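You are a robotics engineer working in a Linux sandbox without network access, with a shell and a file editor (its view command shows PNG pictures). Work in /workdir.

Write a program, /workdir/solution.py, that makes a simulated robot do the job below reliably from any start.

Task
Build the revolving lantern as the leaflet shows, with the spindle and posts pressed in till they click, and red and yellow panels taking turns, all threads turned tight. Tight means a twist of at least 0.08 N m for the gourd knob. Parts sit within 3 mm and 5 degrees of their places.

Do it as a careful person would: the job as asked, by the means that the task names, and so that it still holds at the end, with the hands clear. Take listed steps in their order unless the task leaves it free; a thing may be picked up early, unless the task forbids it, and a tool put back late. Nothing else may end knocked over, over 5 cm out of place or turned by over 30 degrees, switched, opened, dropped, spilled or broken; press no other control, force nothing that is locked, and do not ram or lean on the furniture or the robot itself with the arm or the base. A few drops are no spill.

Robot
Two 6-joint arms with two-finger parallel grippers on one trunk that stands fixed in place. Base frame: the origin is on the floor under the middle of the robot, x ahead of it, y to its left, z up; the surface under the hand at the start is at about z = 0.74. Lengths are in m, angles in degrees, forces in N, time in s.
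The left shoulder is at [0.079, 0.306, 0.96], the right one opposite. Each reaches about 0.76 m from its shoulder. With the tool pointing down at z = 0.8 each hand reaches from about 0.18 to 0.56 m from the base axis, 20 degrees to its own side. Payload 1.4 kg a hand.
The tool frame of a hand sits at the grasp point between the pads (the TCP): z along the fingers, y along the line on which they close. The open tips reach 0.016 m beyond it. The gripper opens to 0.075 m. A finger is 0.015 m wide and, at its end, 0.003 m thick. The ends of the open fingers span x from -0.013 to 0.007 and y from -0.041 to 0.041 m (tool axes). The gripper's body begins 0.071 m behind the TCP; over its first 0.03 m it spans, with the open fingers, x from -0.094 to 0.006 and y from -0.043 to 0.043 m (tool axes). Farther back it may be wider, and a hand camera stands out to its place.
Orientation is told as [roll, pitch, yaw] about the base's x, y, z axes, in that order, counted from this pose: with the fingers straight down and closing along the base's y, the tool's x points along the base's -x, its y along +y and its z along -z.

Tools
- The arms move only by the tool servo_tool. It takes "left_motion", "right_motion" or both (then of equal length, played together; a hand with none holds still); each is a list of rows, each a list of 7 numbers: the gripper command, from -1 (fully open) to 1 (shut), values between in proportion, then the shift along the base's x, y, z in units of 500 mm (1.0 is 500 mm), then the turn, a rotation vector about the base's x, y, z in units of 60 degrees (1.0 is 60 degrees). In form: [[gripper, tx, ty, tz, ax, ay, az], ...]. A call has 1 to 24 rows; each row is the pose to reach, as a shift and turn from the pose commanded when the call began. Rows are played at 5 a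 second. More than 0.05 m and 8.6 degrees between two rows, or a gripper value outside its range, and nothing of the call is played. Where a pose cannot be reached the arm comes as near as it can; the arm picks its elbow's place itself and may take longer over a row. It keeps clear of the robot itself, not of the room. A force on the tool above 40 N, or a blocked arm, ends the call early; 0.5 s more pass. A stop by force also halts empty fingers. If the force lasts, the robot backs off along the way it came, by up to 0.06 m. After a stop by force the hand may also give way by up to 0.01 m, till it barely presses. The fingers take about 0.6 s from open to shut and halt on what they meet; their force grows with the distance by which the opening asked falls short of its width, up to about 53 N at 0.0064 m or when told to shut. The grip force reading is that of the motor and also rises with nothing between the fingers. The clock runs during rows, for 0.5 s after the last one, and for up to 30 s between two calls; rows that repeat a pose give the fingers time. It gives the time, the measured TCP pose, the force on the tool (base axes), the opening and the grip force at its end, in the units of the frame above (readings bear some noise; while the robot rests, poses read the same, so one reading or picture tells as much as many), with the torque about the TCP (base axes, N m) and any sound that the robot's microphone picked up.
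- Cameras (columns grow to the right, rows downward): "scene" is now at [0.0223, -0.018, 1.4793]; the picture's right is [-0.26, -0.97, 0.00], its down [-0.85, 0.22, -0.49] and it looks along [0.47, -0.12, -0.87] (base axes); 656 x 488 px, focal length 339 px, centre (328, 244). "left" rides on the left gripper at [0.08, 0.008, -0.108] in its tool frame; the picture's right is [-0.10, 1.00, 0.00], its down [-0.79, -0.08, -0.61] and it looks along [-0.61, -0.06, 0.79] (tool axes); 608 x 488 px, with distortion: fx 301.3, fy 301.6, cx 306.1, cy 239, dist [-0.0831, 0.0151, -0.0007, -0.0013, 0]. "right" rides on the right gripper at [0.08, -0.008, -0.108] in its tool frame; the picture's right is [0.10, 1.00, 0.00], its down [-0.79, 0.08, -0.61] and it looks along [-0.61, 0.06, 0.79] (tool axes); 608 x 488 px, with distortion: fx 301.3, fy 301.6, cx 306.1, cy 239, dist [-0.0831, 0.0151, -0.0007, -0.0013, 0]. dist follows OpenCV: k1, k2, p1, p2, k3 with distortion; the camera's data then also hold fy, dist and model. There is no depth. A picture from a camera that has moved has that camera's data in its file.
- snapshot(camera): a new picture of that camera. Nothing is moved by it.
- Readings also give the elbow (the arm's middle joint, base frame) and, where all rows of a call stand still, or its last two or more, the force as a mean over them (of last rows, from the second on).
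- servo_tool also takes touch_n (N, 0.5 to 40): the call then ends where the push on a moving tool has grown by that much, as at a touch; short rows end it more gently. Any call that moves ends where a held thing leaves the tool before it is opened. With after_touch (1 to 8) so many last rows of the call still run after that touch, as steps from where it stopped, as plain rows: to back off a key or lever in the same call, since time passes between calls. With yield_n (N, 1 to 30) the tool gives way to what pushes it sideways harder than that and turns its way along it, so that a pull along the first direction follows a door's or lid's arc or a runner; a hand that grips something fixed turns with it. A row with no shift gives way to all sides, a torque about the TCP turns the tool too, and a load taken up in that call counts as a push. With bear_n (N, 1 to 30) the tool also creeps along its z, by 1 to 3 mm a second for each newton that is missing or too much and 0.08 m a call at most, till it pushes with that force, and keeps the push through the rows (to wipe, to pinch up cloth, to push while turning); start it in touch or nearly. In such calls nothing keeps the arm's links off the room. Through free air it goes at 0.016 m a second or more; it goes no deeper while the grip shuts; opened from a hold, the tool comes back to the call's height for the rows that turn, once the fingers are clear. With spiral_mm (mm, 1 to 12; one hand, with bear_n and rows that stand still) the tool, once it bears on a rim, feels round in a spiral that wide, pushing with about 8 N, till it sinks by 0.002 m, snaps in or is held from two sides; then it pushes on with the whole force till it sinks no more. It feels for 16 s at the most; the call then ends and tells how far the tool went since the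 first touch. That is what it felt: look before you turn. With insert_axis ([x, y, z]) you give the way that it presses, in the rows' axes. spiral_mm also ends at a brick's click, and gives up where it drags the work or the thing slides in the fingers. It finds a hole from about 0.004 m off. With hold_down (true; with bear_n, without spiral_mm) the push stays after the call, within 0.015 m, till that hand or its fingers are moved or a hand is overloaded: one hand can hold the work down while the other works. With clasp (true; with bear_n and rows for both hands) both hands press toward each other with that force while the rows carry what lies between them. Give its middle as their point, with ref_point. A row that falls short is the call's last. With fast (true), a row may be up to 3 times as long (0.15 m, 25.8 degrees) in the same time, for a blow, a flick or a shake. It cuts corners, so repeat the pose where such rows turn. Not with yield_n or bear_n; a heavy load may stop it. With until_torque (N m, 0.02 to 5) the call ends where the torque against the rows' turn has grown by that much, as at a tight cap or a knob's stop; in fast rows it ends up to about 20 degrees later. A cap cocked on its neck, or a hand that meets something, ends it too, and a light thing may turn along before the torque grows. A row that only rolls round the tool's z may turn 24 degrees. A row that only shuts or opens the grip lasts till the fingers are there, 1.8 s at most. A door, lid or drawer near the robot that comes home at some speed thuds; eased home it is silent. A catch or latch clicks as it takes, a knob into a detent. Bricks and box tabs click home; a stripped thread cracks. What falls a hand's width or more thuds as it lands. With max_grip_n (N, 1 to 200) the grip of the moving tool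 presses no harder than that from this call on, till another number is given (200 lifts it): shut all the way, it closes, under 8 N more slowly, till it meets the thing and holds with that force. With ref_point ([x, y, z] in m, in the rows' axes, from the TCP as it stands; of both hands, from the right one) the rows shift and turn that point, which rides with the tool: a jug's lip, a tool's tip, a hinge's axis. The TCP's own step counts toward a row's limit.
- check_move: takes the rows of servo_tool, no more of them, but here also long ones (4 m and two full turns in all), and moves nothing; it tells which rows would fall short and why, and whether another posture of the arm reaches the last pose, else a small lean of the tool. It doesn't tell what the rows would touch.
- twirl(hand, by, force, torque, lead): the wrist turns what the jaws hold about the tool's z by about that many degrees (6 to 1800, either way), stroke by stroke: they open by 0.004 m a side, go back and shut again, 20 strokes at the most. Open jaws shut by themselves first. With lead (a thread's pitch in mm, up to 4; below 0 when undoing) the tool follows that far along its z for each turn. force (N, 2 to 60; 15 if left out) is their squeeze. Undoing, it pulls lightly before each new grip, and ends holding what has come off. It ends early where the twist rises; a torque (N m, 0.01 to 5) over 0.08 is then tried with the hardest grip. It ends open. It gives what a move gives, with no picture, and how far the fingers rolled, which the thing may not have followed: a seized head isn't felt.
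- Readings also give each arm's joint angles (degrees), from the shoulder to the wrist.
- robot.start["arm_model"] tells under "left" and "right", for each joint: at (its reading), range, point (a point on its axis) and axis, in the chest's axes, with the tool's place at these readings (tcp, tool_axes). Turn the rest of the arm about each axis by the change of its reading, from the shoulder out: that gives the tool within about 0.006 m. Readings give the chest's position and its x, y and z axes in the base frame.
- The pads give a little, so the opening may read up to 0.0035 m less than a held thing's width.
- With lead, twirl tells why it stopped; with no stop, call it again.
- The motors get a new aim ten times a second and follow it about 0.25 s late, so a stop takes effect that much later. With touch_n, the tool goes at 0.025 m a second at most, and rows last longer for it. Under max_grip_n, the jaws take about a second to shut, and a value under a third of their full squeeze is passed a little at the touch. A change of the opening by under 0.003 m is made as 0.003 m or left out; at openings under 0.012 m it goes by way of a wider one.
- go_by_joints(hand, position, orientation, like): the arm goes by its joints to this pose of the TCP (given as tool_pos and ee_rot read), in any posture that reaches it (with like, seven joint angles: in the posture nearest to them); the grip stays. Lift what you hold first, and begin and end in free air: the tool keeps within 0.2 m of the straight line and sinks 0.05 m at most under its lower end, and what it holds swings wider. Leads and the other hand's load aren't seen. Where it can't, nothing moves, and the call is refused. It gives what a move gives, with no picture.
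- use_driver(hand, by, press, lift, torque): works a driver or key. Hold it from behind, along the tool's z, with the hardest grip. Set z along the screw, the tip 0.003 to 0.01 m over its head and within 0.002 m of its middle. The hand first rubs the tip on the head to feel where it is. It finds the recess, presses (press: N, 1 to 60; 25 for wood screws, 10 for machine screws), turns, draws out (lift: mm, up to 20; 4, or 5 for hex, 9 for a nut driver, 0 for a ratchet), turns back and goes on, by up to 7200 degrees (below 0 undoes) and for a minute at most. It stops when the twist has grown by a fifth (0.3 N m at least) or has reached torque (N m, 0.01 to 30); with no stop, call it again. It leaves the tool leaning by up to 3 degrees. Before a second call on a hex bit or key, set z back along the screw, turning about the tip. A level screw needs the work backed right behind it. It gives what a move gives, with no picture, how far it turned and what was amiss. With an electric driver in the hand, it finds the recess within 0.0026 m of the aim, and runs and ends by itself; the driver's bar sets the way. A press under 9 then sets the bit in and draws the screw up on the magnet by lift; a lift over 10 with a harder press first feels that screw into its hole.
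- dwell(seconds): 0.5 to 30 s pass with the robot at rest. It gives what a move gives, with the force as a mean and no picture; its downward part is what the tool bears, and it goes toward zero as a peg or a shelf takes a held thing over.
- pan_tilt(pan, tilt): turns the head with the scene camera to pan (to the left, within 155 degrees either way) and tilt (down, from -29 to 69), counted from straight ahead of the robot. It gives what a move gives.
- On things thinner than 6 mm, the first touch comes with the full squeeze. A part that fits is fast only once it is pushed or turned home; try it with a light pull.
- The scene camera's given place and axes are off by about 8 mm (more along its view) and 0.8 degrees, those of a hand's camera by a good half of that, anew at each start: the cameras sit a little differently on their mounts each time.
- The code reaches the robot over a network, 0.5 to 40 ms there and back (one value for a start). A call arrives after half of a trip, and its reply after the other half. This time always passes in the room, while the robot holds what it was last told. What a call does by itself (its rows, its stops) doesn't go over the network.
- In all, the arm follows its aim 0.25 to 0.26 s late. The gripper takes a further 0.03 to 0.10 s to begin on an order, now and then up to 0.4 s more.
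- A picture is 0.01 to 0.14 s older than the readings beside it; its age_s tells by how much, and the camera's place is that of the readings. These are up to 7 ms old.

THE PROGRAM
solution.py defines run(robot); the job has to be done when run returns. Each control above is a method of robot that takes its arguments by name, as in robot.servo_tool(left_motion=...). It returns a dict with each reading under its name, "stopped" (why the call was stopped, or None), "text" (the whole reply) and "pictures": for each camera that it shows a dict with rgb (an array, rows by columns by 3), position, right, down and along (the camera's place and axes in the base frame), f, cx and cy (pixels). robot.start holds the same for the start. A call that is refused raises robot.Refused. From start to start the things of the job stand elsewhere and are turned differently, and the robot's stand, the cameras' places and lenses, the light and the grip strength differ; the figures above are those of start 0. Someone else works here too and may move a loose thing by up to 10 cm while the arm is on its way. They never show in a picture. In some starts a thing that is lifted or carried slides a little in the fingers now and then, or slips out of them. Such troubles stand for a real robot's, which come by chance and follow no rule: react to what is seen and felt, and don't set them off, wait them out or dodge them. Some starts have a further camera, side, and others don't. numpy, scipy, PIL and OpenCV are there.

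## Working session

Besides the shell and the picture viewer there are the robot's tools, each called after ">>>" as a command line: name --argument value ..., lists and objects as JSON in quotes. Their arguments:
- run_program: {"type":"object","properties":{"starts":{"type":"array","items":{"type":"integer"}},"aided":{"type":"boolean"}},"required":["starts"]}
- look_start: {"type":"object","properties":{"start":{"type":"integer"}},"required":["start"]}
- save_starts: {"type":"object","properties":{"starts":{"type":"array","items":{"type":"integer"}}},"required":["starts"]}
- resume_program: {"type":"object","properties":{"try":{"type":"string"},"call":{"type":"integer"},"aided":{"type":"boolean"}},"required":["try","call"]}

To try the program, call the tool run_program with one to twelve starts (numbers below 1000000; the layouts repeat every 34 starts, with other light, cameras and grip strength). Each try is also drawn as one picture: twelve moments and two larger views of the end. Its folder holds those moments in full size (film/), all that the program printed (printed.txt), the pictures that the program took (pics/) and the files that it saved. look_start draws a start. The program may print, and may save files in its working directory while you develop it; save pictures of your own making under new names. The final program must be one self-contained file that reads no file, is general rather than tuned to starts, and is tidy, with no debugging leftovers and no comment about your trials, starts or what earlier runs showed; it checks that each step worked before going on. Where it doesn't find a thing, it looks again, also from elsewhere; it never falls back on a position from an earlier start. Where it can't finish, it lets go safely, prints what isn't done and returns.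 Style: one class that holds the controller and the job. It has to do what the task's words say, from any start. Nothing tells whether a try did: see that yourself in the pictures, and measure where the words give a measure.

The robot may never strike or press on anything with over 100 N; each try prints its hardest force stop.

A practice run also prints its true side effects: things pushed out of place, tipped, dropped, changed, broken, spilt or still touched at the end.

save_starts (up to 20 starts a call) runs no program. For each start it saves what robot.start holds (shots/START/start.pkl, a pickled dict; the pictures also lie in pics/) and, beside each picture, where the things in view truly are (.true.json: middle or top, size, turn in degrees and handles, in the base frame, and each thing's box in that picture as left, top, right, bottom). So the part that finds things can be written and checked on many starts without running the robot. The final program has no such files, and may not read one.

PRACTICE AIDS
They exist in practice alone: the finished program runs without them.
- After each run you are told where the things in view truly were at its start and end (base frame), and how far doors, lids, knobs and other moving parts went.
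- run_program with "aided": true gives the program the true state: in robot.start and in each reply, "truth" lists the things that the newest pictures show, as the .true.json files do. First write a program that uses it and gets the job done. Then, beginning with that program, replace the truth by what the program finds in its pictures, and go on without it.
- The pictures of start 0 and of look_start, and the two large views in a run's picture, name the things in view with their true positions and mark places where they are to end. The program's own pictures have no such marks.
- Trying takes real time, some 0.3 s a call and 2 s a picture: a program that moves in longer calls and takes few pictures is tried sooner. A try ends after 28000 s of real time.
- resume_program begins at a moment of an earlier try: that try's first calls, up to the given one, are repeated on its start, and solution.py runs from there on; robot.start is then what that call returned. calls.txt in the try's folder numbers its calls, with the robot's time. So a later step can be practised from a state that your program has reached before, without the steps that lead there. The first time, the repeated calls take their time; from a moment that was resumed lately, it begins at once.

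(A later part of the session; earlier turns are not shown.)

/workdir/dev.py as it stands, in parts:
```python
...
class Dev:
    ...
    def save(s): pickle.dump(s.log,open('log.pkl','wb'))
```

View /workdir/v/m.png

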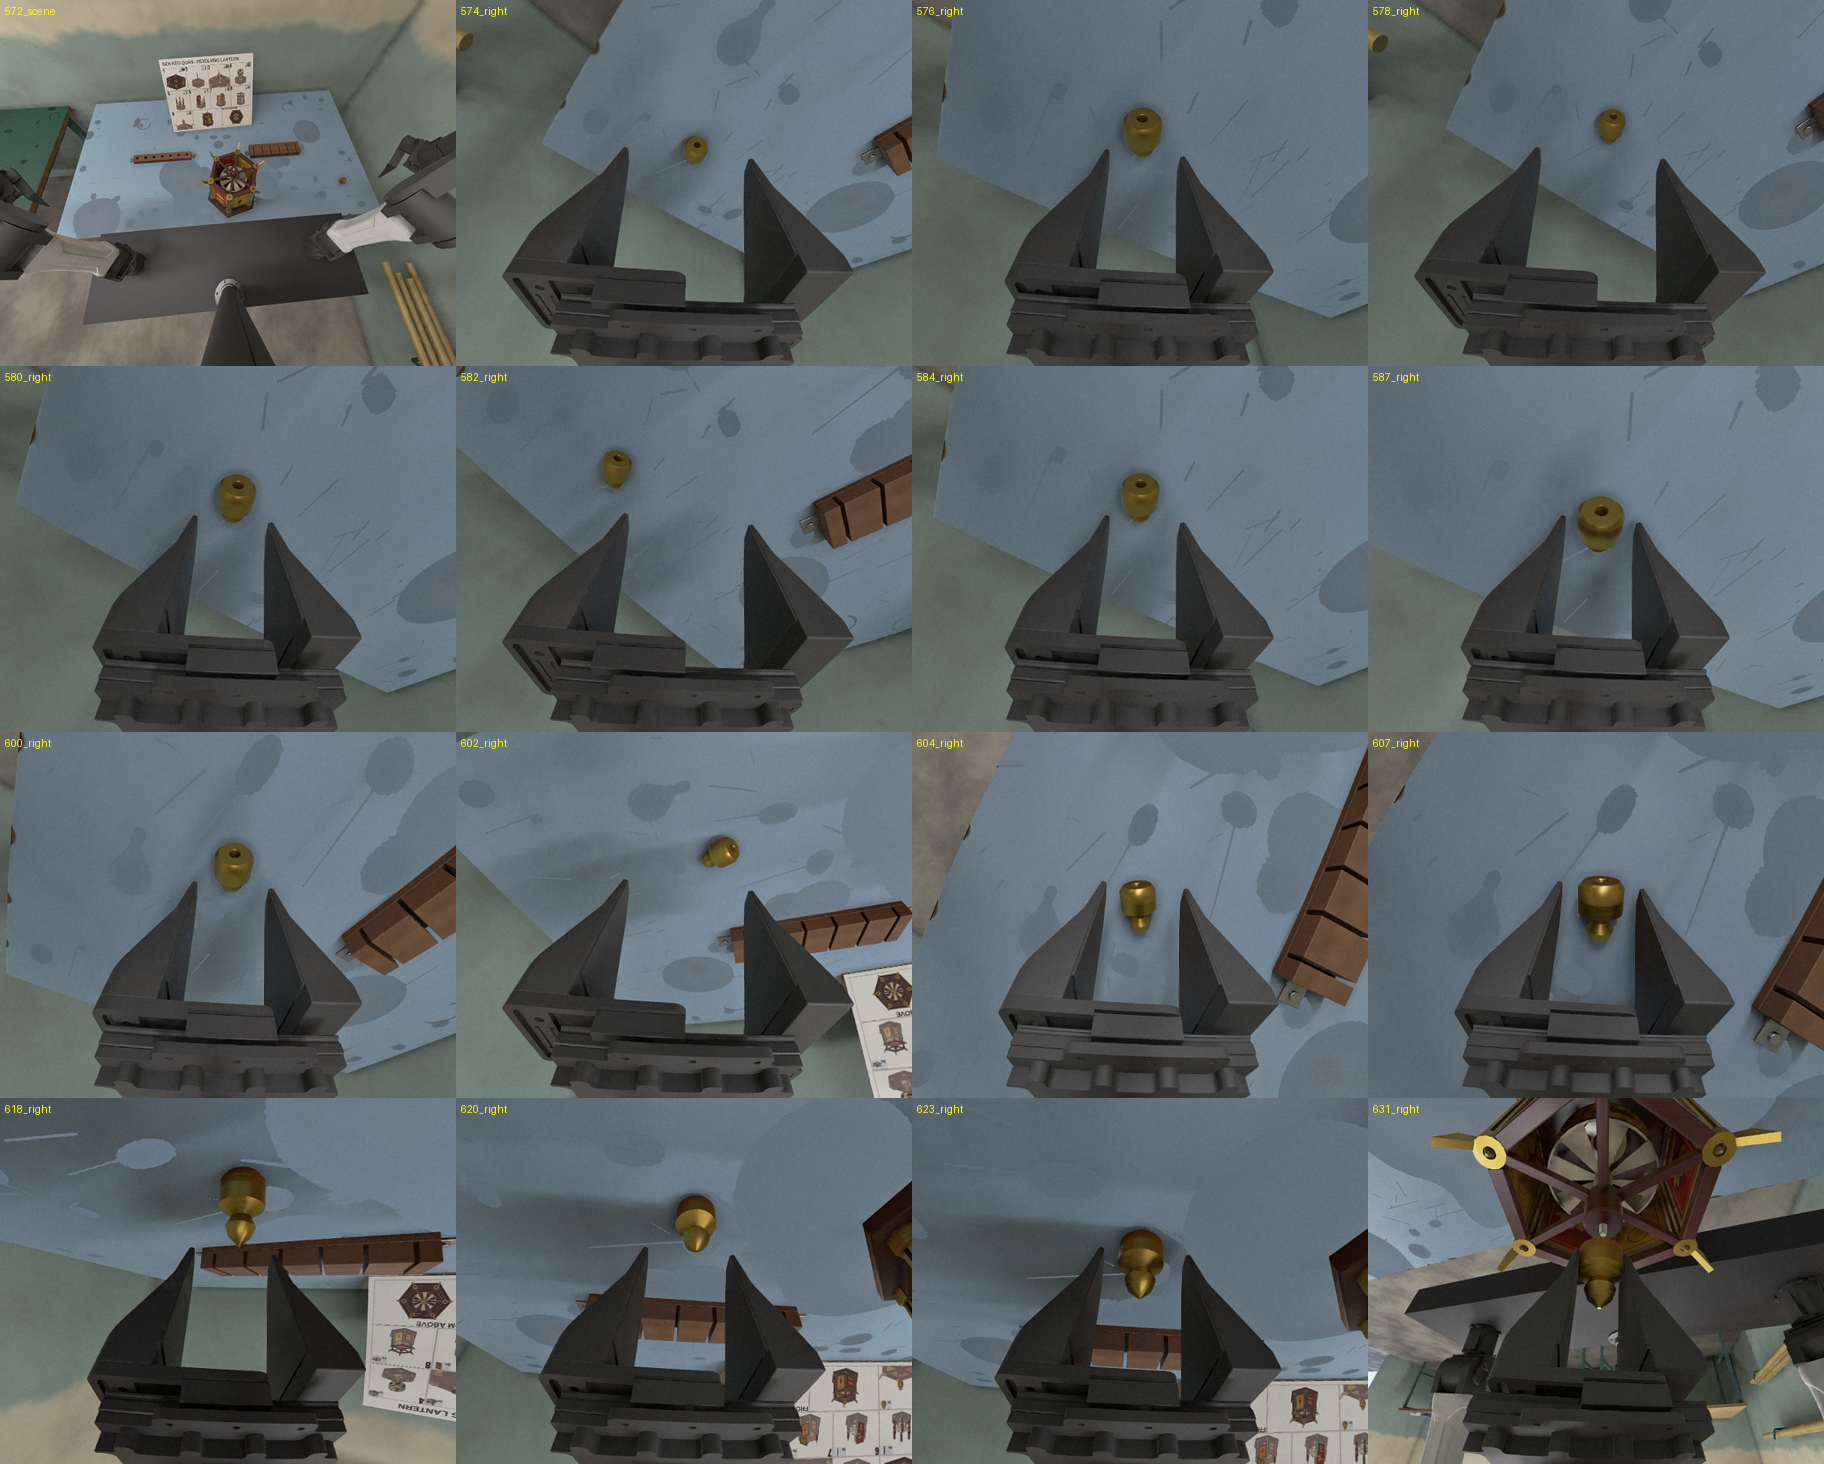

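```bash
cd /workdir && ls runs/035_start395/pics/*.png | xargs -n1 basename | head -22 | tr '\n' ' '; echo; ls runs/035_start405/pics/*.png | xargs -n1 basename | head -22 | tr '\n' ' '; echo;  ls runs/035_start405/pics/*.png | xargs -n1 basename | tail -32 | tr '\n' ' '; python3 - <<'E'
from PIL import Image, ImageDraw
import glob,os
def sheet(files,out):
    S=Image.new('RGB',(380*5,305*((len(files)+4)//5)))
    for i,f in enumerate(files):
        im=Image.open(f).convert('RGB').resize((380,305))
        ImageDraw.Draw(im).text((5,5),f.split('/')[1][-3:]+' '+os.path.basename(f),fill=(255,255,0))
        S.paste(im,((i%5)*380,(i//5)*305))
    S.save(out)
sheet(sorted(glob.glob('runs/035_start395/pics/*.png'))[:20],'v/m.png')
sheet(sorted(glob.glob('runs/035_start405/pics/*.png'))[-30:-5],'v/m2.png')
E
```

```text
000_left.png 000_right.png 000_scene.png 000_side.png 002_left.png 004_right.png 005_scene.png 008_left.png 012_right.png 014_right.png 016_right.png 021_right.png 033_right.png 037_right.png 049_right.png 051_left.png 056_left.png 065_left.png 066_right.png 069_left.png 070_right.png 081_left.png 
000_left.png 000_right.png 000_scene.png 000_side.png 002_left.png 004_right.png 005_scene.png 008_left.png 012_right.png 014_right.png 018_right.png 031_right.png 034_left.png 038_left.png 047_left.png 048_right.png 050_left.png 051_right.png 066_left.png 067_right.png 070_right.png 074_right.png 
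507_left.png 514_left.png 515_right.png 517_left.png 518_right.png 523_left.png 524_right.png 527_right.png 529_right.png 532_right.png 545_right.png 547_right.png 550_right.png 558_scene.png 560_right.png 562_right.png 565_right.png 576_right.png 578_right.png 581_right.png 589_right.png 590_left.png 592_right.png 593_left.png 604_right.png 605_left.png 618_right.png 619_left.png 633_right.png 634_left.png 655_right.png 656_left.png xargs: basename: terminated by signal 13
xargs: basename: terminated by signal 13
```

View /workdir/v/m.png

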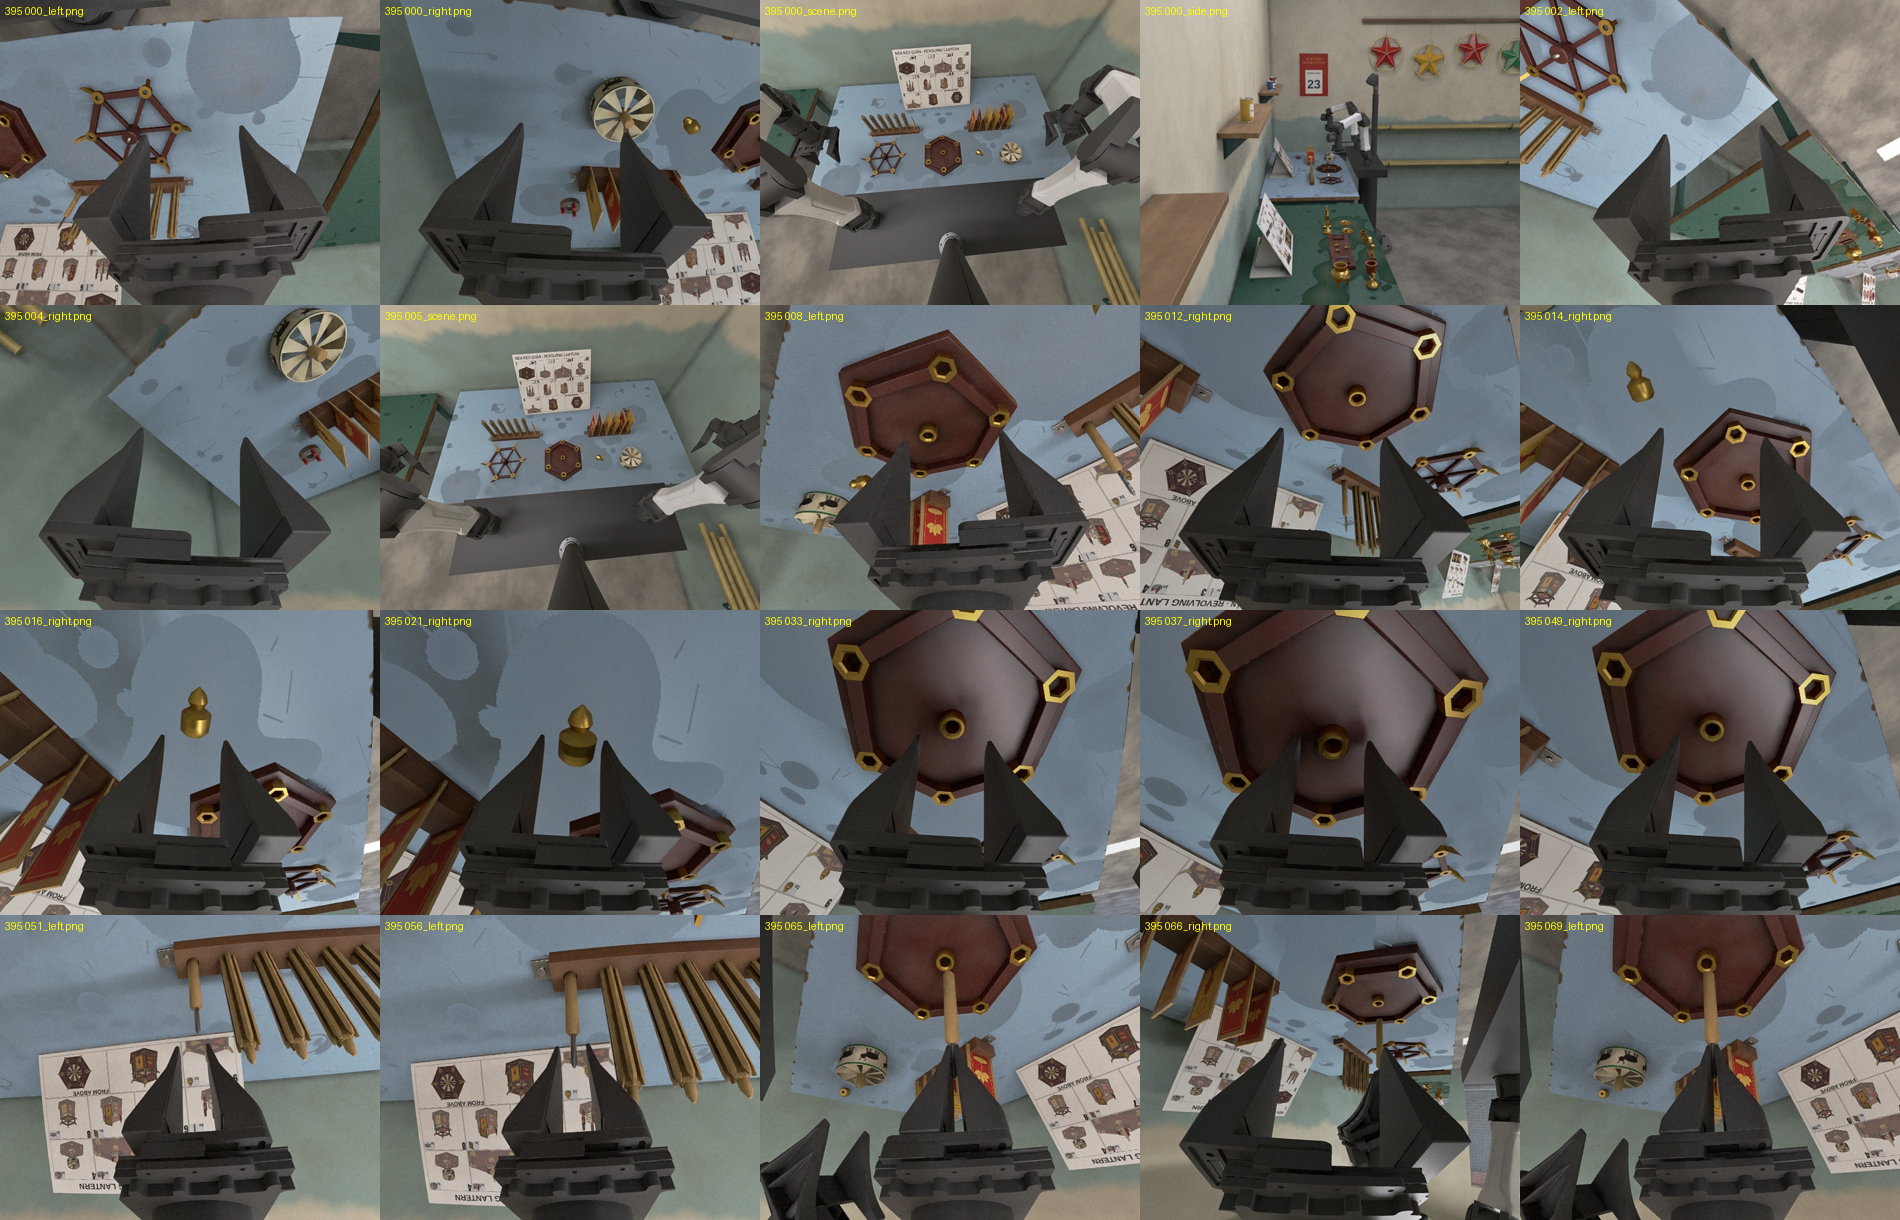

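View /workdir/v/m2.png

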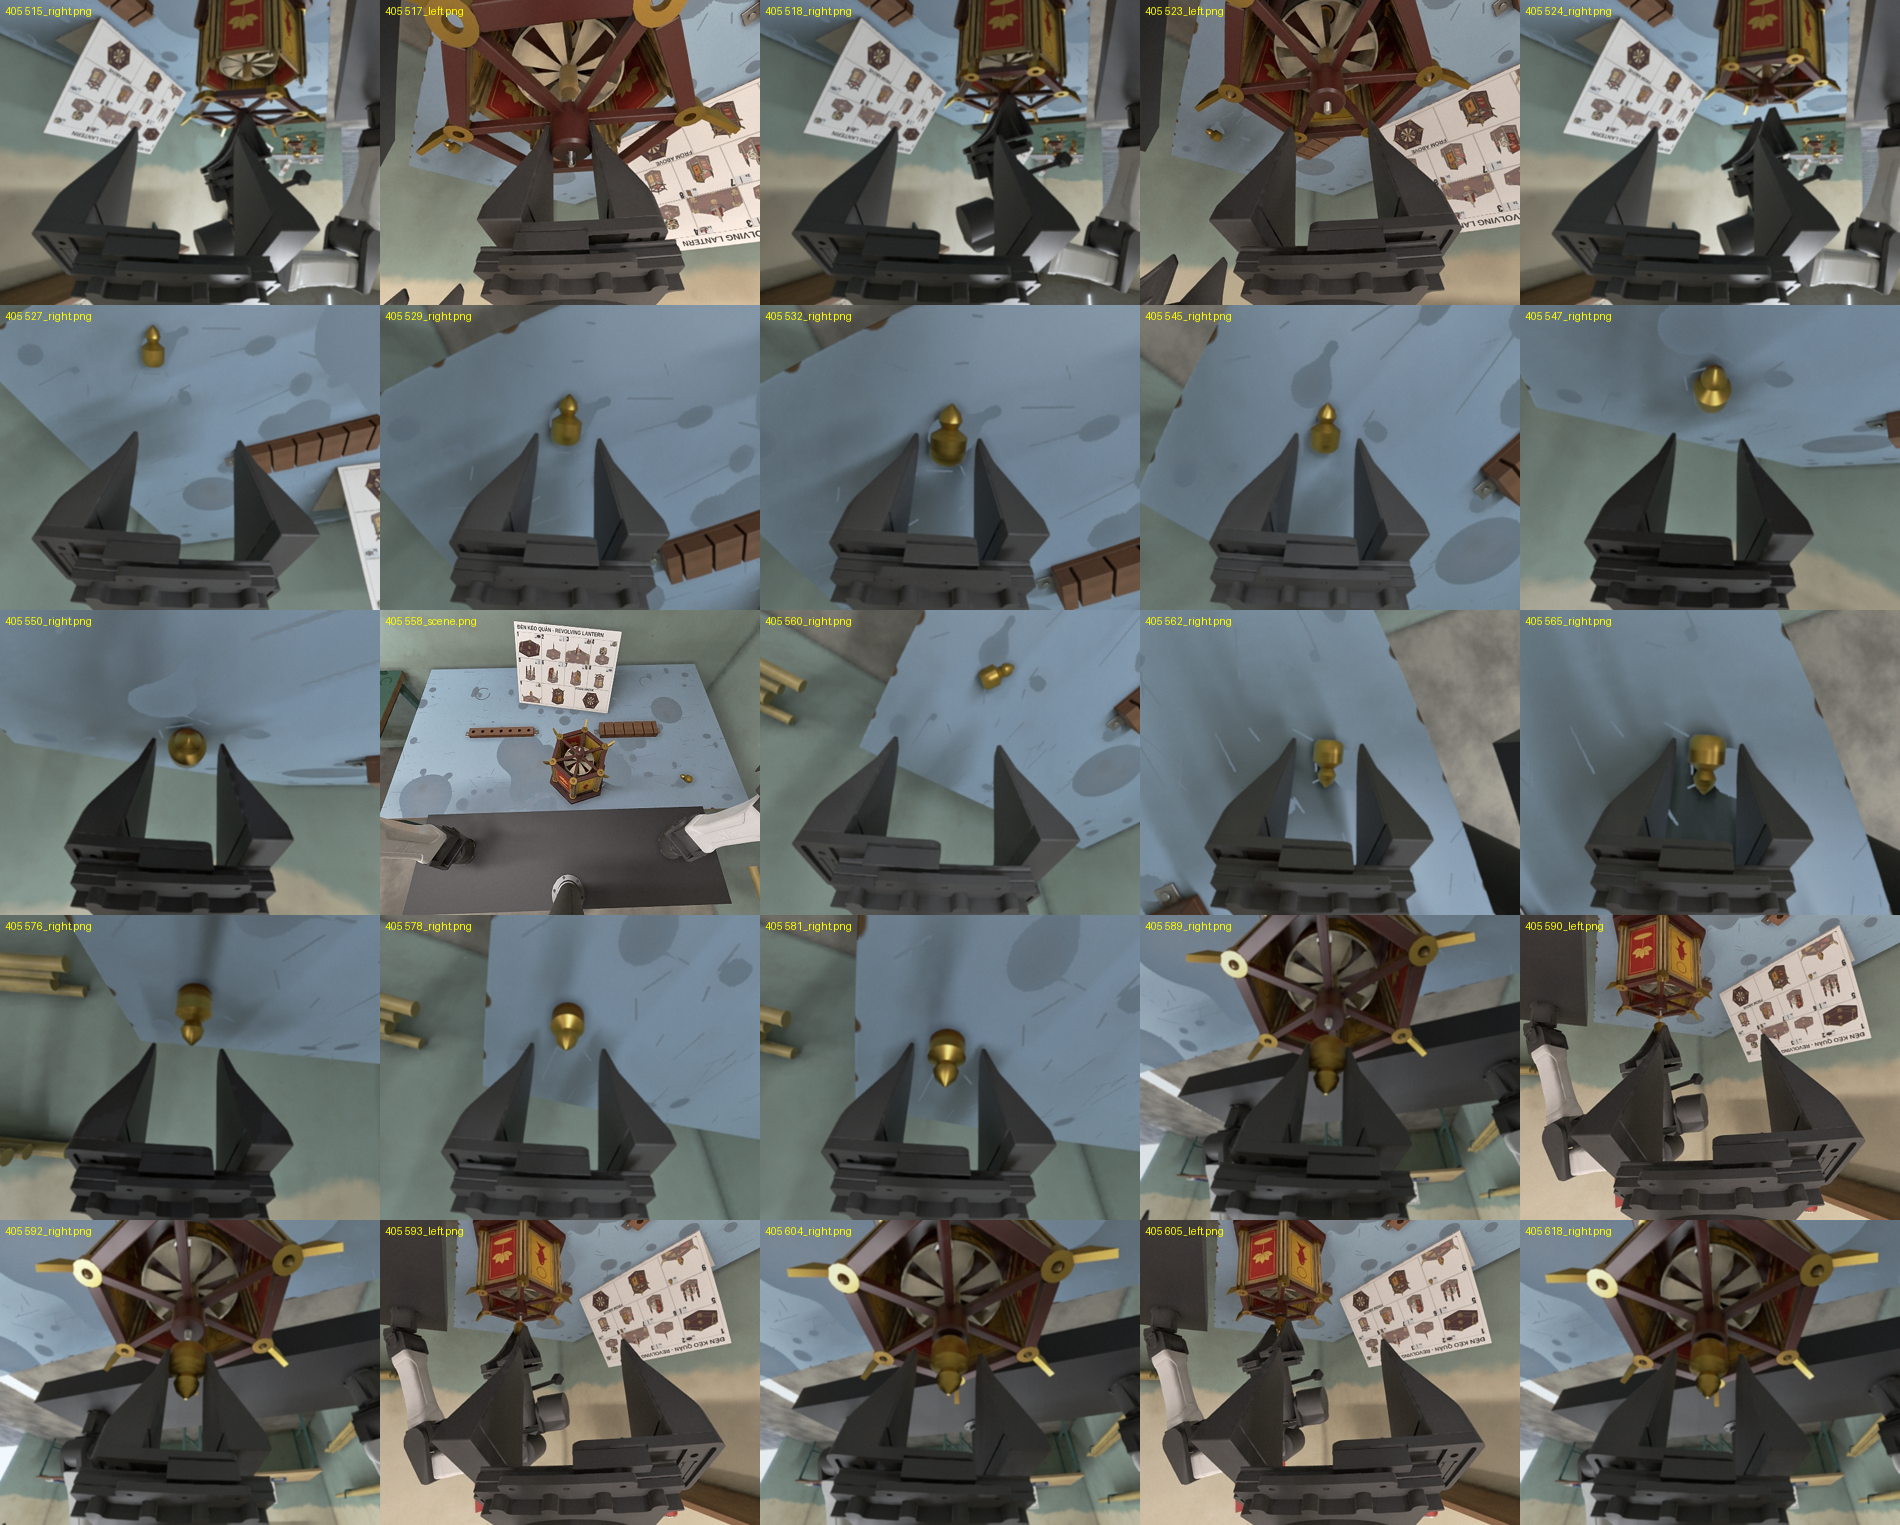

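>>> run_program --starts '[407,408,409,410,411,412,413,414,415,416]'

```text
start 407: the program ran to its end; ended at 689 s after 599 calls; force stops 0; side effects: none; picture: runs/036_start407/film.png
truly, at the start (base frame, m): lantern base middle [0.377, 0.011, 0.756], turned -96.0 degrees; candle ring middle [0.38, -0.399, 0.756], turned 63.0 degrees; paper rotor middle [0.329, -0.242, 0.778], turned -18.0 degrees; red lantern panel middle [0.51, -0.172, 0.81], turned 0.0 degrees; yellow lantern panel middle [0.51, -0.256, 0.81], turned 0.0 degrees; red lantern panel middle [0.51, -0.21, 0.81], turned 0.0 degrees; yellow lantern panel middle [0.51, -0.298, 0.81], turned 0.0 degrees; red lantern panel middle [0.51, -0.336, 0.81], turned 0.0 degrees; yellow lantern panel middle [0.51, -0.378, 0.81], turned 0.0 degrees; lantern crown middle [0.336, 0.315, 0.762], turned -84.0 degrees; lantern spindle middle [0.515, 0.16, 0.806], turned -90.0 degrees; grooved post middle [0.515, 0.4, 0.824], turned -90.0 degrees; grooved post middle [0.515, 0.36, 0.824], turned -90.0 degrees; grooved post middle [0.515, 0.32, 0.824], turned -90.0 degrees; grooved post middle [0.515, 0.28, 0.824], turned -90.0 degrees; grooved post middle [0.515, 0.24, 0.824], turned -90.0 degrees
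truly, at the end (base frame, m): lantern base middle [0.307, -0.037, 0.756], turned -76.0 degrees; paper rotor middle [0.307, -0.036, 0.857], turned 13.0 degrees; red lantern panel middle [0.253, 0.02, 0.835], turned 44.0 degrees; yellow lantern panel middle [0.361, -0.093, 0.835], turned 44.0 degrees; red lantern panel middle [0.285, -0.112, 0.835], turned -16.0 degrees; yellow lantern panel middle [0.231, -0.055, 0.835], turned 104.0 degrees; red lantern panel middle [0.383, -0.018, 0.835], turned 104.0 degrees; yellow lantern panel middle [0.329, 0.038, 0.835], turned -16.0 degrees; lantern crown middle [0.307, -0.037, 0.923], turned -137.0 degrees; grooved post middle [0.286, 0.051, 0.837], turned -136.0 degrees; grooved post middle [0.372, 0.025, 0.837], turned -77.0 degrees; grooved post middle [0.22, -0.011, 0.837], turned -77.0 degrees; grooved post middle [0.393, -0.062, 0.837], turned -76.0 degrees; grooved post middle [0.241, -0.099, 0.837], turned -76.0 degrees; grooved post middle [0.328, -0.124, 0.837], turned -138.0 degrees; gourd knob middle [0.307, -0.037, 0.957], turned -6.0 degrees
The lantern is built.

start 408: the program ran to its end; ended at 722 s after 648 calls; force stops 0; side effects: none; picture: runs/036_start408/film.png
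truly, at the start (base frame, m): lantern base middle [0.41, -0.15, 0.756], turned -90.0 degrees; candle ring middle [0.417, -0.639, 0.756], turned -79.0 degrees; paper rotor middle [0.289, -0.392, 0.778], turned -14.0 degrees; red lantern panel middle [0.51, -0.322, 0.81], turned 0.0 degrees; yellow lantern panel middle [0.51, -0.406, 0.81], turned 0.0 degrees; red lantern panel middle [0.51, -0.36, 0.81], turned 0.0 degrees; yellow lantern panel middle [0.51, -0.448, 0.81], turned 0.0 degrees; red lantern panel middle [0.51, -0.486, 0.81], turned 0.0 degrees; yellow lantern panel middle [0.51, -0.528, 0.81], turned 0.0 degrees; lantern crown middle [0.36, 0.175, 0.762], turned -82.0 degrees; lantern spindle middle [0.515, 0.01, 0.806], turned -90.0 degrees; grooved post middle [0.515, 0.25, 0.824], turned -90.0 degrees; grooved post middle [0.515, 0.21, 0.824], turned -90.0 degrees; grooved post middle [0.515, 0.17, 0.824], turned -90.0 degrees; grooved post middle [0.515, 0.13, 0.824], turned -90.0 degrees; grooved post middle [0.515, 0.09, 0.824], turned -90.0 degrees
truly, at the end (base frame, m): lantern base middle [0.31, -0.059, 0.756], turned -76.0 degrees; candle ring middle [0.309, -0.059, 0.775], turned 179.0 degrees; paper rotor middle [0.31, -0.06, 0.857], turned 44.0 degrees; red lantern panel middle [0.289, -0.134, 0.835], turned -16.0 degrees; yellow lantern panel middle [0.332, 0.016, 0.835], turned -16.0 degrees; red lantern panel middle [0.256, -0.003, 0.835], turned 44.0 degrees; yellow lantern panel middle [0.364, -0.115, 0.835], turned 44.0 degrees; red lantern panel middle [0.385, -0.04, 0.835], turned 104.0 degrees; yellow lantern panel middle [0.234, -0.078, 0.835], turned 104.0 degrees; lantern crown middle [0.309, -0.06, 0.923], turned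 -136.0 degrees; grooved post middle [0.288, 0.028, 0.837], turned -136.0 degrees; grooved post middle [0.374, 0.003, 0.837], turned -76.0 degrees; grooved post middle [0.223, -0.034, 0.837], turned -16.0 degrees; grooved post middle [0.396, -0.084, 0.837], turned -76.0 degrees; grooved post middle [0.245, -0.122, 0.837], turned -76.0 degrees; grooved post middle [0.331, -0.147, 0.837], turned -136.0 degrees
Trouble: the base is not where it was.
Trouble: the base is not where it was.
Trouble: the knob is not where it was.
Trouble: the crown has slipped out of the fingers.
The lantern is built.

start 409: the program ran to its end; ended at 715 s after 624 calls; force stops 0; side effects: none; picture: runs/036_start409/film.png
truly, at the start (base frame, m): lantern base middle [0.36, -0.05, 0.756], turned -90.0 degrees; candle ring middle [0.401, -0.517, 0.756], turned -86.0 degrees; paper rotor middle [0.321, -0.38, 0.778], turned -80.0 degrees; red lantern panel middle [0.46, -0.222, 0.81], turned 0.0 degrees; yellow lantern panel middle [0.46, -0.306, 0.81], turned 0.0 degrees; red lantern panel middle [0.46, -0.26, 0.81], turned 0.0 degrees; yellow lantern panel middle [0.46, -0.348, 0.81], turned 0.0 degrees; red lantern panel middle [0.46, -0.386, 0.81], turned 0.0 degrees; yellow lantern panel middle [0.46, -0.428, 0.81], turned 0.0 degrees; lantern crown middle [0.291, 0.271, 0.762], turned -100.0 degrees; lantern spindle middle [0.465, 0.11, 0.806], turned -90.0 degrees; grooved post middle [0.465, 0.35, 0.824], turned -90.0 degrees; grooved post middle [0.465, 0.31, 0.824], turned -90.0 degrees; grooved post middle [0.465, 0.27, 0.824], turned -90.0 degrees; grooved post middle [0.465, 0.23, 0.824], turned -90.0 degrees; grooved post middle [0.465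, 0.19, 0.824], turned -90.0 degrees
truly, at the end (base frame, m): lantern base middle [0.326, -0.04, 0.756], turned -77.0 degrees; paper rotor middle [0.327, -0.04, 0.857], turned -23.0 degrees; red lantern panel middle [0.38, -0.098, 0.835], turned 43.0 degrees; yellow lantern panel middle [0.303, -0.115, 0.835], turned -17.0 degrees; red lantern panel middle [0.251, -0.058, 0.835], turned 103.0 degrees; yellow lantern panel middle [0.274, 0.017, 0.835], turned 43.0 degrees; red lantern panel middle [0.35, 0.034, 0.835], turned -17.0 degrees; yellow lantern panel middle [0.403, -0.022, 0.835], turned 103.0 degrees; lantern crown middle [0.326, -0.04, 0.923], turned -78.0 degrees; lantern spindle middle [0.326, -0.04, 0.822], turned -152.0 degrees; grooved post middle [0.306, 0.047, 0.837], turned -137.0 degrees; grooved post middle [0.392, 0.021, 0.837], turned -78.0 degrees; grooved post middle [0.24, -0.014, 0.837], turned -138.0 degrees; grooved post middle [0.412, -0.067, 0.837], turned -78.0 degrees; grooved post middle [0.261, -0.102, 0.837], turned -78.0 degrees; grooved post middle [0.347, -0.128, 0.837], turned -77.0 degrees
The lantern is built.

start 410: the program ran to its end; ended at 671 s after 577 calls; force stops 0; side effects: none; picture: runs/036_start410/film.png
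truly, at the start (base frame, m): lantern base middle [0.36, -0.05, 0.756], turned -90.0 degrees; candle ring middle [0.241, -0.396, 0.756], turned 41.0 degrees; paper rotor middle [0.227, -0.249, 0.778], turned -80.0 degrees; red lantern panel middle [0.46, -0.222, 0.81], turned 0.0 degrees; yellow lantern panel middle [0.46, -0.306, 0.81], turned 0.0 degrees; red lantern panel middle [0.46, -0.26, 0.81], turned 0.0 degrees; yellow lantern panel middle [0.46, -0.348, 0.81], turned 0.0 degrees; red lantern panel middle [0.46, -0.386, 0.81], turned 0.0 degrees; yellow lantern panel middle [0.46, -0.428, 0.81], turned 0.0 degrees; lantern crown middle [0.273, 0.228, 0.762], turned -97.0 degrees; lantern spindle middle [0.465, 0.11, 0.806], turned -90.0 degrees; grooved post middle [0.465, 0.35, 0.824], turned -90.0 degrees; grooved post middle [0.465, 0.31, 0.824], turned -90.0 degrees; grooved post middle [0.465, 0.27, 0.824], turned -90.0 degrees; grooved post middle [0.465, 0.23, 0.824], turned -90.0 degrees; grooved post middle [0.465, 0.19, 0.824], turned -90.0 degrees
truly, at the end (base frame, m): lantern base middle [0.31, -0.052, 0.756], turned -77.0 degrees; candle ring middle [0.31, -0.051, 0.775], turned 43.0 degrees; paper rotor middle [0.31, -0.051, 0.857], turned -19.0 degrees; red lantern panel middle [0.288, -0.126, 0.835], turned -17.0 degrees; yellow lantern panel middle [0.333, 0.023, 0.835], turned -17.0 degrees; red lantern panel middle [0.386, -0.033, 0.835], turned 103.0 degrees; yellow lantern panel middle [0.363, -0.108, 0.835], turned 43.0 degrees; red lantern panel middle [0.257, 0.005, 0.835], turned 43.0 degrees; yellow lantern panel middle [0.234, -0.069, 0.835], turned 103.0 degrees; lantern crown middle [0.31, -0.052, 0.923], turned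 -77.0 degrees; grooved post middle [0.289, 0.036, 0.837], turned -136.0 degrees; grooved post middle [0.376, 0.01, 0.837], turned -77.0 degrees; grooved post middle [0.224, -0.026, 0.837], turned -77.0 degrees; grooved post middle [0.396, -0.078, 0.837], turned -77.0 degrees; grooved post middle [0.244, -0.114, 0.837], turned -77.0 degrees; grooved post middle [0.331, -0.14, 0.837], turned -77.0 degrees
The lantern is built.

start 411: the program ran to its end; ended at 680 s after 592 calls; force stops 0; side effects: none; picture: runs/036_start411/film.png
truly, at the start (base frame, m): lantern base middle [0.305, -0.063, 0.756], turned -73.0 degrees; candle ring middle [0.4, -0.49, 0.756], turned -37.0 degrees; paper rotor middle [0.338, -0.287, 0.778], turned -79.0 degrees; red lantern panel middle [0.46, -0.222, 0.81], turned 0.0 degrees; yellow lantern panel middle [0.46, -0.306, 0.81], turned 0.0 degrees; red lantern panel middle [0.46, -0.26, 0.81], turned 0.0 degrees; yellow lantern panel middle [0.46, -0.348, 0.81], turned 0.0 degrees; red lantern panel middle [0.46, -0.386, 0.81], turned 0.0 degrees; yellow lantern panel middle [0.46, -0.428, 0.81], turned 0.0 degrees; lantern crown middle [0.251, 0.258, 0.762], turned -90.0 degrees; lantern spindle middle [0.465, 0.11, 0.806], turned -90.0 degrees; grooved post middle [0.465, 0.35, 0.824], turned -90.0 degrees; grooved post middle [0.465, 0.31, 0.824], turned -90.0 degrees; grooved post middle [0.465, 0.27, 0.824], turned -90.0 degrees; grooved post middle [0.465, 0.23, 0.824], turned -90.0 degrees; grooved post middle [0.465, 0.19, 0.824], turned -90.0 degrees
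truly, at the end (base frame, m): lantern base middle [0.305, -0.063, 0.756], turned -73.0 degrees; paper rotor middle [0.305, -0.063, 0.857], turned -121.0 degrees; red lantern panel middle [0.231, -0.086, 0.835], turned 107.0 degrees; yellow lantern panel middle [0.379, -0.04, 0.835], turned 107.0 degrees; red lantern panel middle [0.362, -0.116, 0.835], turned 47.0 degrees; yellow lantern panel middle [0.248, -0.01, 0.835], turned 46.0 degrees; red lantern panel middle [0.323, 0.013, 0.835], turned -13.0 degrees; yellow lantern panel middle [0.287, -0.139, 0.835], turned -13.0 degrees; lantern crown middle [0.305, -0.063, 0.923], turned -74.0 degrees; grooved post middle [0.279, 0.023, 0.837], turned -133.0 degrees; grooved post middle [0.367, 0.002, 0.837], turned -73.0 degrees; grooved post middle [0.217, -0.043, 0.837], turned -74.0 degrees; grooved post middle [0.393, -0.084, 0.837], turned -73.0 degrees; grooved post middle [0.243, -0.129, 0.837], turned -73.0 degrees; grooved post middle [0.331, -0.15, 0.837], turned -133.0 degrees; gourd knob middle [0.305, -0.063, 0.957], turned -67.0 degrees
The lantern is built.

start 412: the program ran to its end; ended at 663 s after 591 calls; force stops 0; side effects: none; picture: runs/036_start412/film.png
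truly, at the start (base frame, m): lantern base middle [0.428, -0.115, 0.756], turned -172.0 degrees; candle ring middle [0.411, -0.57, 0.756], turned -163.0 degrees; paper rotor middle [0.331, -0.438, 0.778], turned -105.0 degrees; red lantern panel middle [0.46, -0.272, 0.81], turned 0.0 degrees; yellow lantern panel middle [0.46, -0.356, 0.81], turned 0.0 degrees; red lantern panel middle [0.46, -0.31, 0.81], turned 0.0 degrees; yellow lantern panel middle [0.46, -0.398, 0.81], turned 0.0 degrees; red lantern panel middle [0.46, -0.436, 0.81], turned 0.0 degrees; yellow lantern panel middle [0.46, -0.478, 0.81], turned 0.0 degrees; lantern crown middle [0.291, 0.229, 0.762], turned -92.0 degrees; lantern spindle middle [0.465, 0.06, 0.806], turned -90.0 degrees; grooved post middle [0.465, 0.3, 0.824], turned -90.0 degrees; grooved post middle [0.465, 0.26, 0.824], turned -90.0 degrees; grooved post middle [0.465, 0.22, 0.824], turned -90.0 degrees; grooved post middle [0.465, 0.18, 0.824], turned -90.0 degrees; grooved post middle [0.465, 0.14, 0.824], turned -90.0 degrees
truly, at the end (base frame, m): lantern base middle [0.322, -0.045, 0.756], turned 164.0 degrees; paper rotor middle [0.322, -0.045, 0.857], turned 14.0 degrees; red lantern panel middle [0.269, 0.012, 0.835], turned 43.0 degrees; yellow lantern panel middle [0.344, 0.031, 0.835], turned -16.0 degrees; red lantern panel middle [0.301, -0.119, 0.835], turned -16.0 degrees; yellow lantern panel middle [0.376, -0.1, 0.835], turned 44.0 degrees; red lantern panel middle [0.399, -0.026, 0.835], turned 104.0 degrees; yellow lantern panel middle [0.247, -0.063, 0.835], turned 104.0 degrees; lantern crown middle [0.322, -0.045, 0.923], turned -77.0 degrees; lantern spindle middle [0.322, -0.045, 0.822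], turned -136.0 degrees; grooved post middle [0.301, 0.043, 0.837], turned -137.0 degrees; grooved post middle [0.388, 0.017, 0.837], turned -77.0 degrees; grooved post middle [0.236, -0.019, 0.837], turned -77.0 degrees; grooved post middle [0.409, -0.07, 0.837], turned -77.0 degrees; grooved post middle [0.257, -0.107, 0.837], turned -77.0 degrees; grooved post middle [0.343, -0.132, 0.837], turned -137.0 degrees
The lantern is built.

start 413: the program ran to its end; ended at 656 s after 575 calls; force stops 0; side effects: none; picture: runs/036_start413/film.png
truly, at the start (base frame, m): lantern base middle [0.36, -0.05, 0.756], turned -90.0 degrees; candle ring middle [0.35, -0.508, 0.756], turned 12.0 degrees; paper rotor middle [0.349, -0.254, 0.778], turned 176.0 degrees; red lantern panel middle [0.46, -0.222, 0.81], turned 0.0 degrees; yellow lantern panel middle [0.46, -0.306, 0.81], turned 0.0 degrees; red lantern panel middle [0.46, -0.26, 0.81], turned 0.0 degrees; yellow lantern panel middle [0.46, -0.348, 0.81], turned 0.0 degrees; red lantern panel middle [0.46, -0.386, 0.81], turned 0.0 degrees; yellow lantern panel middle [0.46, -0.428, 0.81], turned 0.0 degrees; lantern crown middle [0.275, 0.251, 0.762], turned -101.0 degrees; lantern spindle middle [0.465, 0.11, 0.806], turned -90.0 degrees; grooved post middle [0.465, 0.35, 0.824], turned -90.0 degrees; grooved post middle [0.465, 0.31, 0.824], turned -90.0 degrees; grooved post middle [0.465, 0.27, 0.824], turned -90.0 degrees; grooved post middle [0.465, 0.23, 0.824], turned -90.0 degrees; grooved post middle [0.465, 0.19, 0.824], turned -90.0 degrees
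truly, at the end (base frame, m): lantern base middle [0.317, -0.034, 0.756], turned -77.0 degrees; candle ring middle [0.317, -0.033, 0.775], turned 43.0 degrees; paper rotor middle [0.317, -0.034, 0.857], turned 147.0 degrees; red lantern panel middle [0.295, -0.109, 0.835], turned -17.0 degrees; yellow lantern panel middle [0.34, 0.041, 0.835], turned -17.0 degrees; red lantern panel middle [0.264, 0.023, 0.835], turned 43.0 degrees; yellow lantern panel middle [0.371, -0.091, 0.835], turned 43.0 degrees; red lantern panel middle [0.393, -0.016, 0.835], turned 103.0 degrees; yellow lantern panel middle [0.241, -0.052, 0.835], turned 103.0 degrees; lantern crown middle [0.317, -0.034, 0.923], turned -77.0 degrees; lantern spindle middle [0.317, -0.034, 0.822], turned -152.0 degrees; grooved post middle [0.296, 0.054, 0.837], turned -136.0 degrees; grooved post middle [0.383, 0.027, 0.837], turned -76.0 degrees; grooved post middle [0.231, -0.008, 0.837], turned -77.0 degrees; grooved post middle [0.403, -0.06, 0.837], turned -77.0 degrees; grooved post middle [0.251, -0.096, 0.837], turned -78.0 degrees
Trouble: the knob is not where it was.
The lantern is built.

start 414: the program ran to its end; ended at 671 s after 594 calls; force stops 0; side effects: none; picture: runs/036_start414/film.png
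truly, at the start (base frame, m): lantern base middle [0.39, -0.083, 0.756], turned 169.0 degrees; candle ring middle [0.33, -0.444, 0.756], turned 7.0 degrees; paper rotor middle [0.328, -0.294, 0.778], turned -66.0 degrees; red lantern panel middle [0.46, -0.272, 0.81], turned 0.0 degrees; yellow lantern panel middle [0.46, -0.356, 0.81], turned 0.0 degrees; red lantern panel middle [0.46, -0.31, 0.81], turned 0.0 degrees; yellow lantern panel middle [0.46, -0.398, 0.81], turned 0.0 degrees; red lantern panel middle [0.46, -0.436, 0.81], turned 0.0 degrees; yellow lantern panel middle [0.46, -0.478, 0.81], turned 0.0 degrees; lantern crown middle [0.284, 0.184, 0.762], turned -90.0 degrees; lantern spindle middle [0.465, 0.06, 0.806], turned -90.0 degrees; grooved post middle [0.465, 0.3, 0.824], turned -90.0 degrees; grooved post middle [0.465, 0.26, 0.824], turned -90.0 degrees; grooved post middle [0.465, 0.22, 0.824], turned -90.0 degrees; grooved post middle [0.465, 0.18, 0.824], turned -90.0 degrees; grooved post middle [0.465, 0.14, 0.824], turned -90.0 degrees
truly, at the end (base frame, m): lantern base middle [0.316, -0.065, 0.756], turned 163.0 degrees; paper rotor middle [0.315, -0.064, 0.857], turned -79.0 degrees; red lantern panel middle [0.293, -0.139, 0.835], turned -17.0 degrees; yellow lantern panel middle [0.34, 0.01, 0.835], turned -18.0 degrees; red lantern panel middle [0.263, -0.007, 0.835], turned 42.0 degrees; yellow lantern panel middle [0.369, -0.122, 0.835], turned 42.0 degrees; red lantern panel middle [0.392, -0.047, 0.835], turned 102.0 degrees; yellow lantern panel middle [0.24, -0.082, 0.835], turned 103.0 degrees; lantern crown middle [0.316, -0.065, 0.923], turned -138.0 degrees; lantern spindle middle [0.316, -0.065, 0.822], turned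 -152.0 degrees; grooved post middle [0.296, 0.023, 0.837], turned -136.0 degrees; grooved post middle [0.382, -0.004, 0.837], turned -77.0 degrees; grooved post middle [0.23, -0.038, 0.837], turned -137.0 degrees; grooved post middle [0.402, -0.092, 0.837], turned -77.0 degrees; grooved post middle [0.249, -0.126, 0.837], turned -78.0 degrees; grooved post middle [0.335, -0.153, 0.837], turned -138.0 degrees
Trouble: the ring is not where it was.
The lantern is built.

start 415: the program ran to its end; ended at 681 s after 592 calls; force stops 0; side effects: none; picture: runs/036_start415/film.png
truly, at the start (base frame, m): lantern base middle [0.36, -0.05, 0.756], turned -90.0 degrees; candle ring middle [0.406, -0.528, 0.756], turned -129.0 degrees; paper rotor middle [0.247, -0.25, 0.778], turned -92.0 degrees; red lantern panel middle [0.46, -0.222, 0.81], turned 0.0 degrees; yellow lantern panel middle [0.46, -0.306, 0.81], turned 0.0 degrees; red lantern panel middle [0.46, -0.26, 0.81], turned 0.0 degrees; yellow lantern panel middle [0.46, -0.348, 0.81], turned 0.0 degrees; red lantern panel middle [0.46, -0.386, 0.81], turned 0.0 degrees; yellow lantern panel middle [0.46, -0.428, 0.81], turned 0.0 degrees; lantern crown middle [0.26, 0.246, 0.762], turned -93.0 degrees; lantern spindle middle [0.465, 0.11, 0.806], turned -90.0 degrees; grooved post middle [0.465, 0.35, 0.824], turned -90.0 degrees; grooved post middle [0.465, 0.31, 0.824], turned -90.0 degrees; grooved post middle [0.465, 0.27, 0.824], turned -90.0 degrees; grooved post middle [0.465, 0.23, 0.824], turned -90.0 degrees; grooved post middle [0.465, 0.19, 0.824], turned -90.0 degrees
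truly, at the end (base frame, m): lantern base middle [0.309, -0.046, 0.756], turned -77.0 degrees; candle ring middle [0.31, -0.045, 0.775], turned -78.0 degrees; paper rotor middle [0.309, -0.046, 0.857], turned -91.0 degrees; red lantern panel middle [0.286, -0.121, 0.835], turned -18.0 degrees; yellow lantern panel middle [0.234, -0.064, 0.835], turned 103.0 degrees; red lantern panel middle [0.257, 0.011, 0.835], turned 42.0 degrees; yellow lantern panel middle [0.362, -0.103, 0.835], turned 42.0 degrees; red lantern panel middle [0.385, -0.029, 0.835], turned 102.0 degrees; yellow lantern panel middle [0.333, 0.029, 0.835], turned -18.0 degrees; lantern crown middle [0.309, -0.046, 0.923], turned -78.0 degrees; grooved post middle [0.29, 0.042, 0.837], turned -136.0 degrees; grooved post middle [0.375, 0.015, 0.837], turned -77.0 degrees; grooved post middle [0.223, -0.019, 0.837], turned -17.0 degrees; grooved post middle [0.395, -0.073, 0.837], turned -77.0 degrees; grooved post middle [0.243, -0.107, 0.837], turned -77.0 degrees; grooved post middle [0.329, -0.134, 0.837], turned -137.0 degrees
The lantern is built.

start 416: the program ran to its end; ended at 679 s after 606 calls; force stops 0; side effects: none; picture: runs/036_start416/film.png
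truly, at the start (base frame, m): lantern base middle [0.36, -0.05, 0.756], turned -90.0 degrees; candle ring middle [0.259, -0.486, 0.756], turned -79.0 degrees; paper rotor middle [0.322, -0.267, 0.778], turned 71.0 degrees; red lantern panel middle [0.46, -0.222, 0.81], turned 0.0 degrees; yellow lantern panel middle [0.46, -0.306, 0.81], turned 0.0 degrees; red lantern panel middle [0.46, -0.26, 0.81], turned 0.0 degrees; yellow lantern panel middle [0.46, -0.348, 0.81], turned 0.0 degrees; red lantern panel middle [0.46, -0.386, 0.81], turned 0.0 degrees; yellow lantern panel middle [0.46, -0.428, 0.81], turned 0.0 degrees; lantern crown middle [0.263, 0.235, 0.762], turned -87.0 degrees; lantern spindle middle [0.465, 0.11, 0.806], turned -90.0 degrees; grooved post middle [0.465, 0.35, 0.824], turned -90.0 degrees; grooved post middle [0.465, 0.31, 0.824], turned -90.0 degrees; grooved post middle [0.465, 0.27, 0.824], turned -90.0 degrees; grooved post middle [0.465, 0.23, 0.824], turned -90.0 degrees; grooved post middle [0.465, 0.19, 0.824], turned -90.0 degrees
truly, at the end (base frame, m): lantern base middle [0.308, -0.051, 0.756], turned -78.0 degrees; candle ring middle [0.309, -0.051, 0.775], turned -63.0 degrees; paper rotor middle [0.309, -0.051, 0.857], turned 66.0 degrees; red lantern panel middle [0.285, -0.125, 0.835], turned -18.0 degrees; yellow lantern panel middle [0.233, -0.068, 0.835], turned 102.0 degrees; red lantern panel middle [0.256, 0.007, 0.835], turned 42.0 degrees; yellow lantern panel middle [0.361, -0.109, 0.835], turned 42.0 degrees; red lantern panel middle [0.385, -0.034, 0.835], turned 102.0 degrees; yellow lantern panel middle [0.333, 0.023, 0.835], turned -18.0 degrees; lantern crown middle [0.308, -0.051, 0.923], turned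 -78.0 degrees; lantern spindle middle [0.308, -0.051, 0.822], turned -153.0 degrees; grooved post middle [0.289, 0.037, 0.837], turned -137.0 degrees; grooved post middle [0.375, 0.009, 0.837], turned -78.0 degrees; grooved post middle [0.223, -0.023, 0.837], turned -77.0 degrees; grooved post middle [0.394, -0.079, 0.837], turned -78.0 degrees; grooved post middle [0.242, -0.111, 0.837], turned -78.0 degrees
Trouble: the rotor is not where it was.
Trouble: the rotor is not where it was.
The lantern is built.
```

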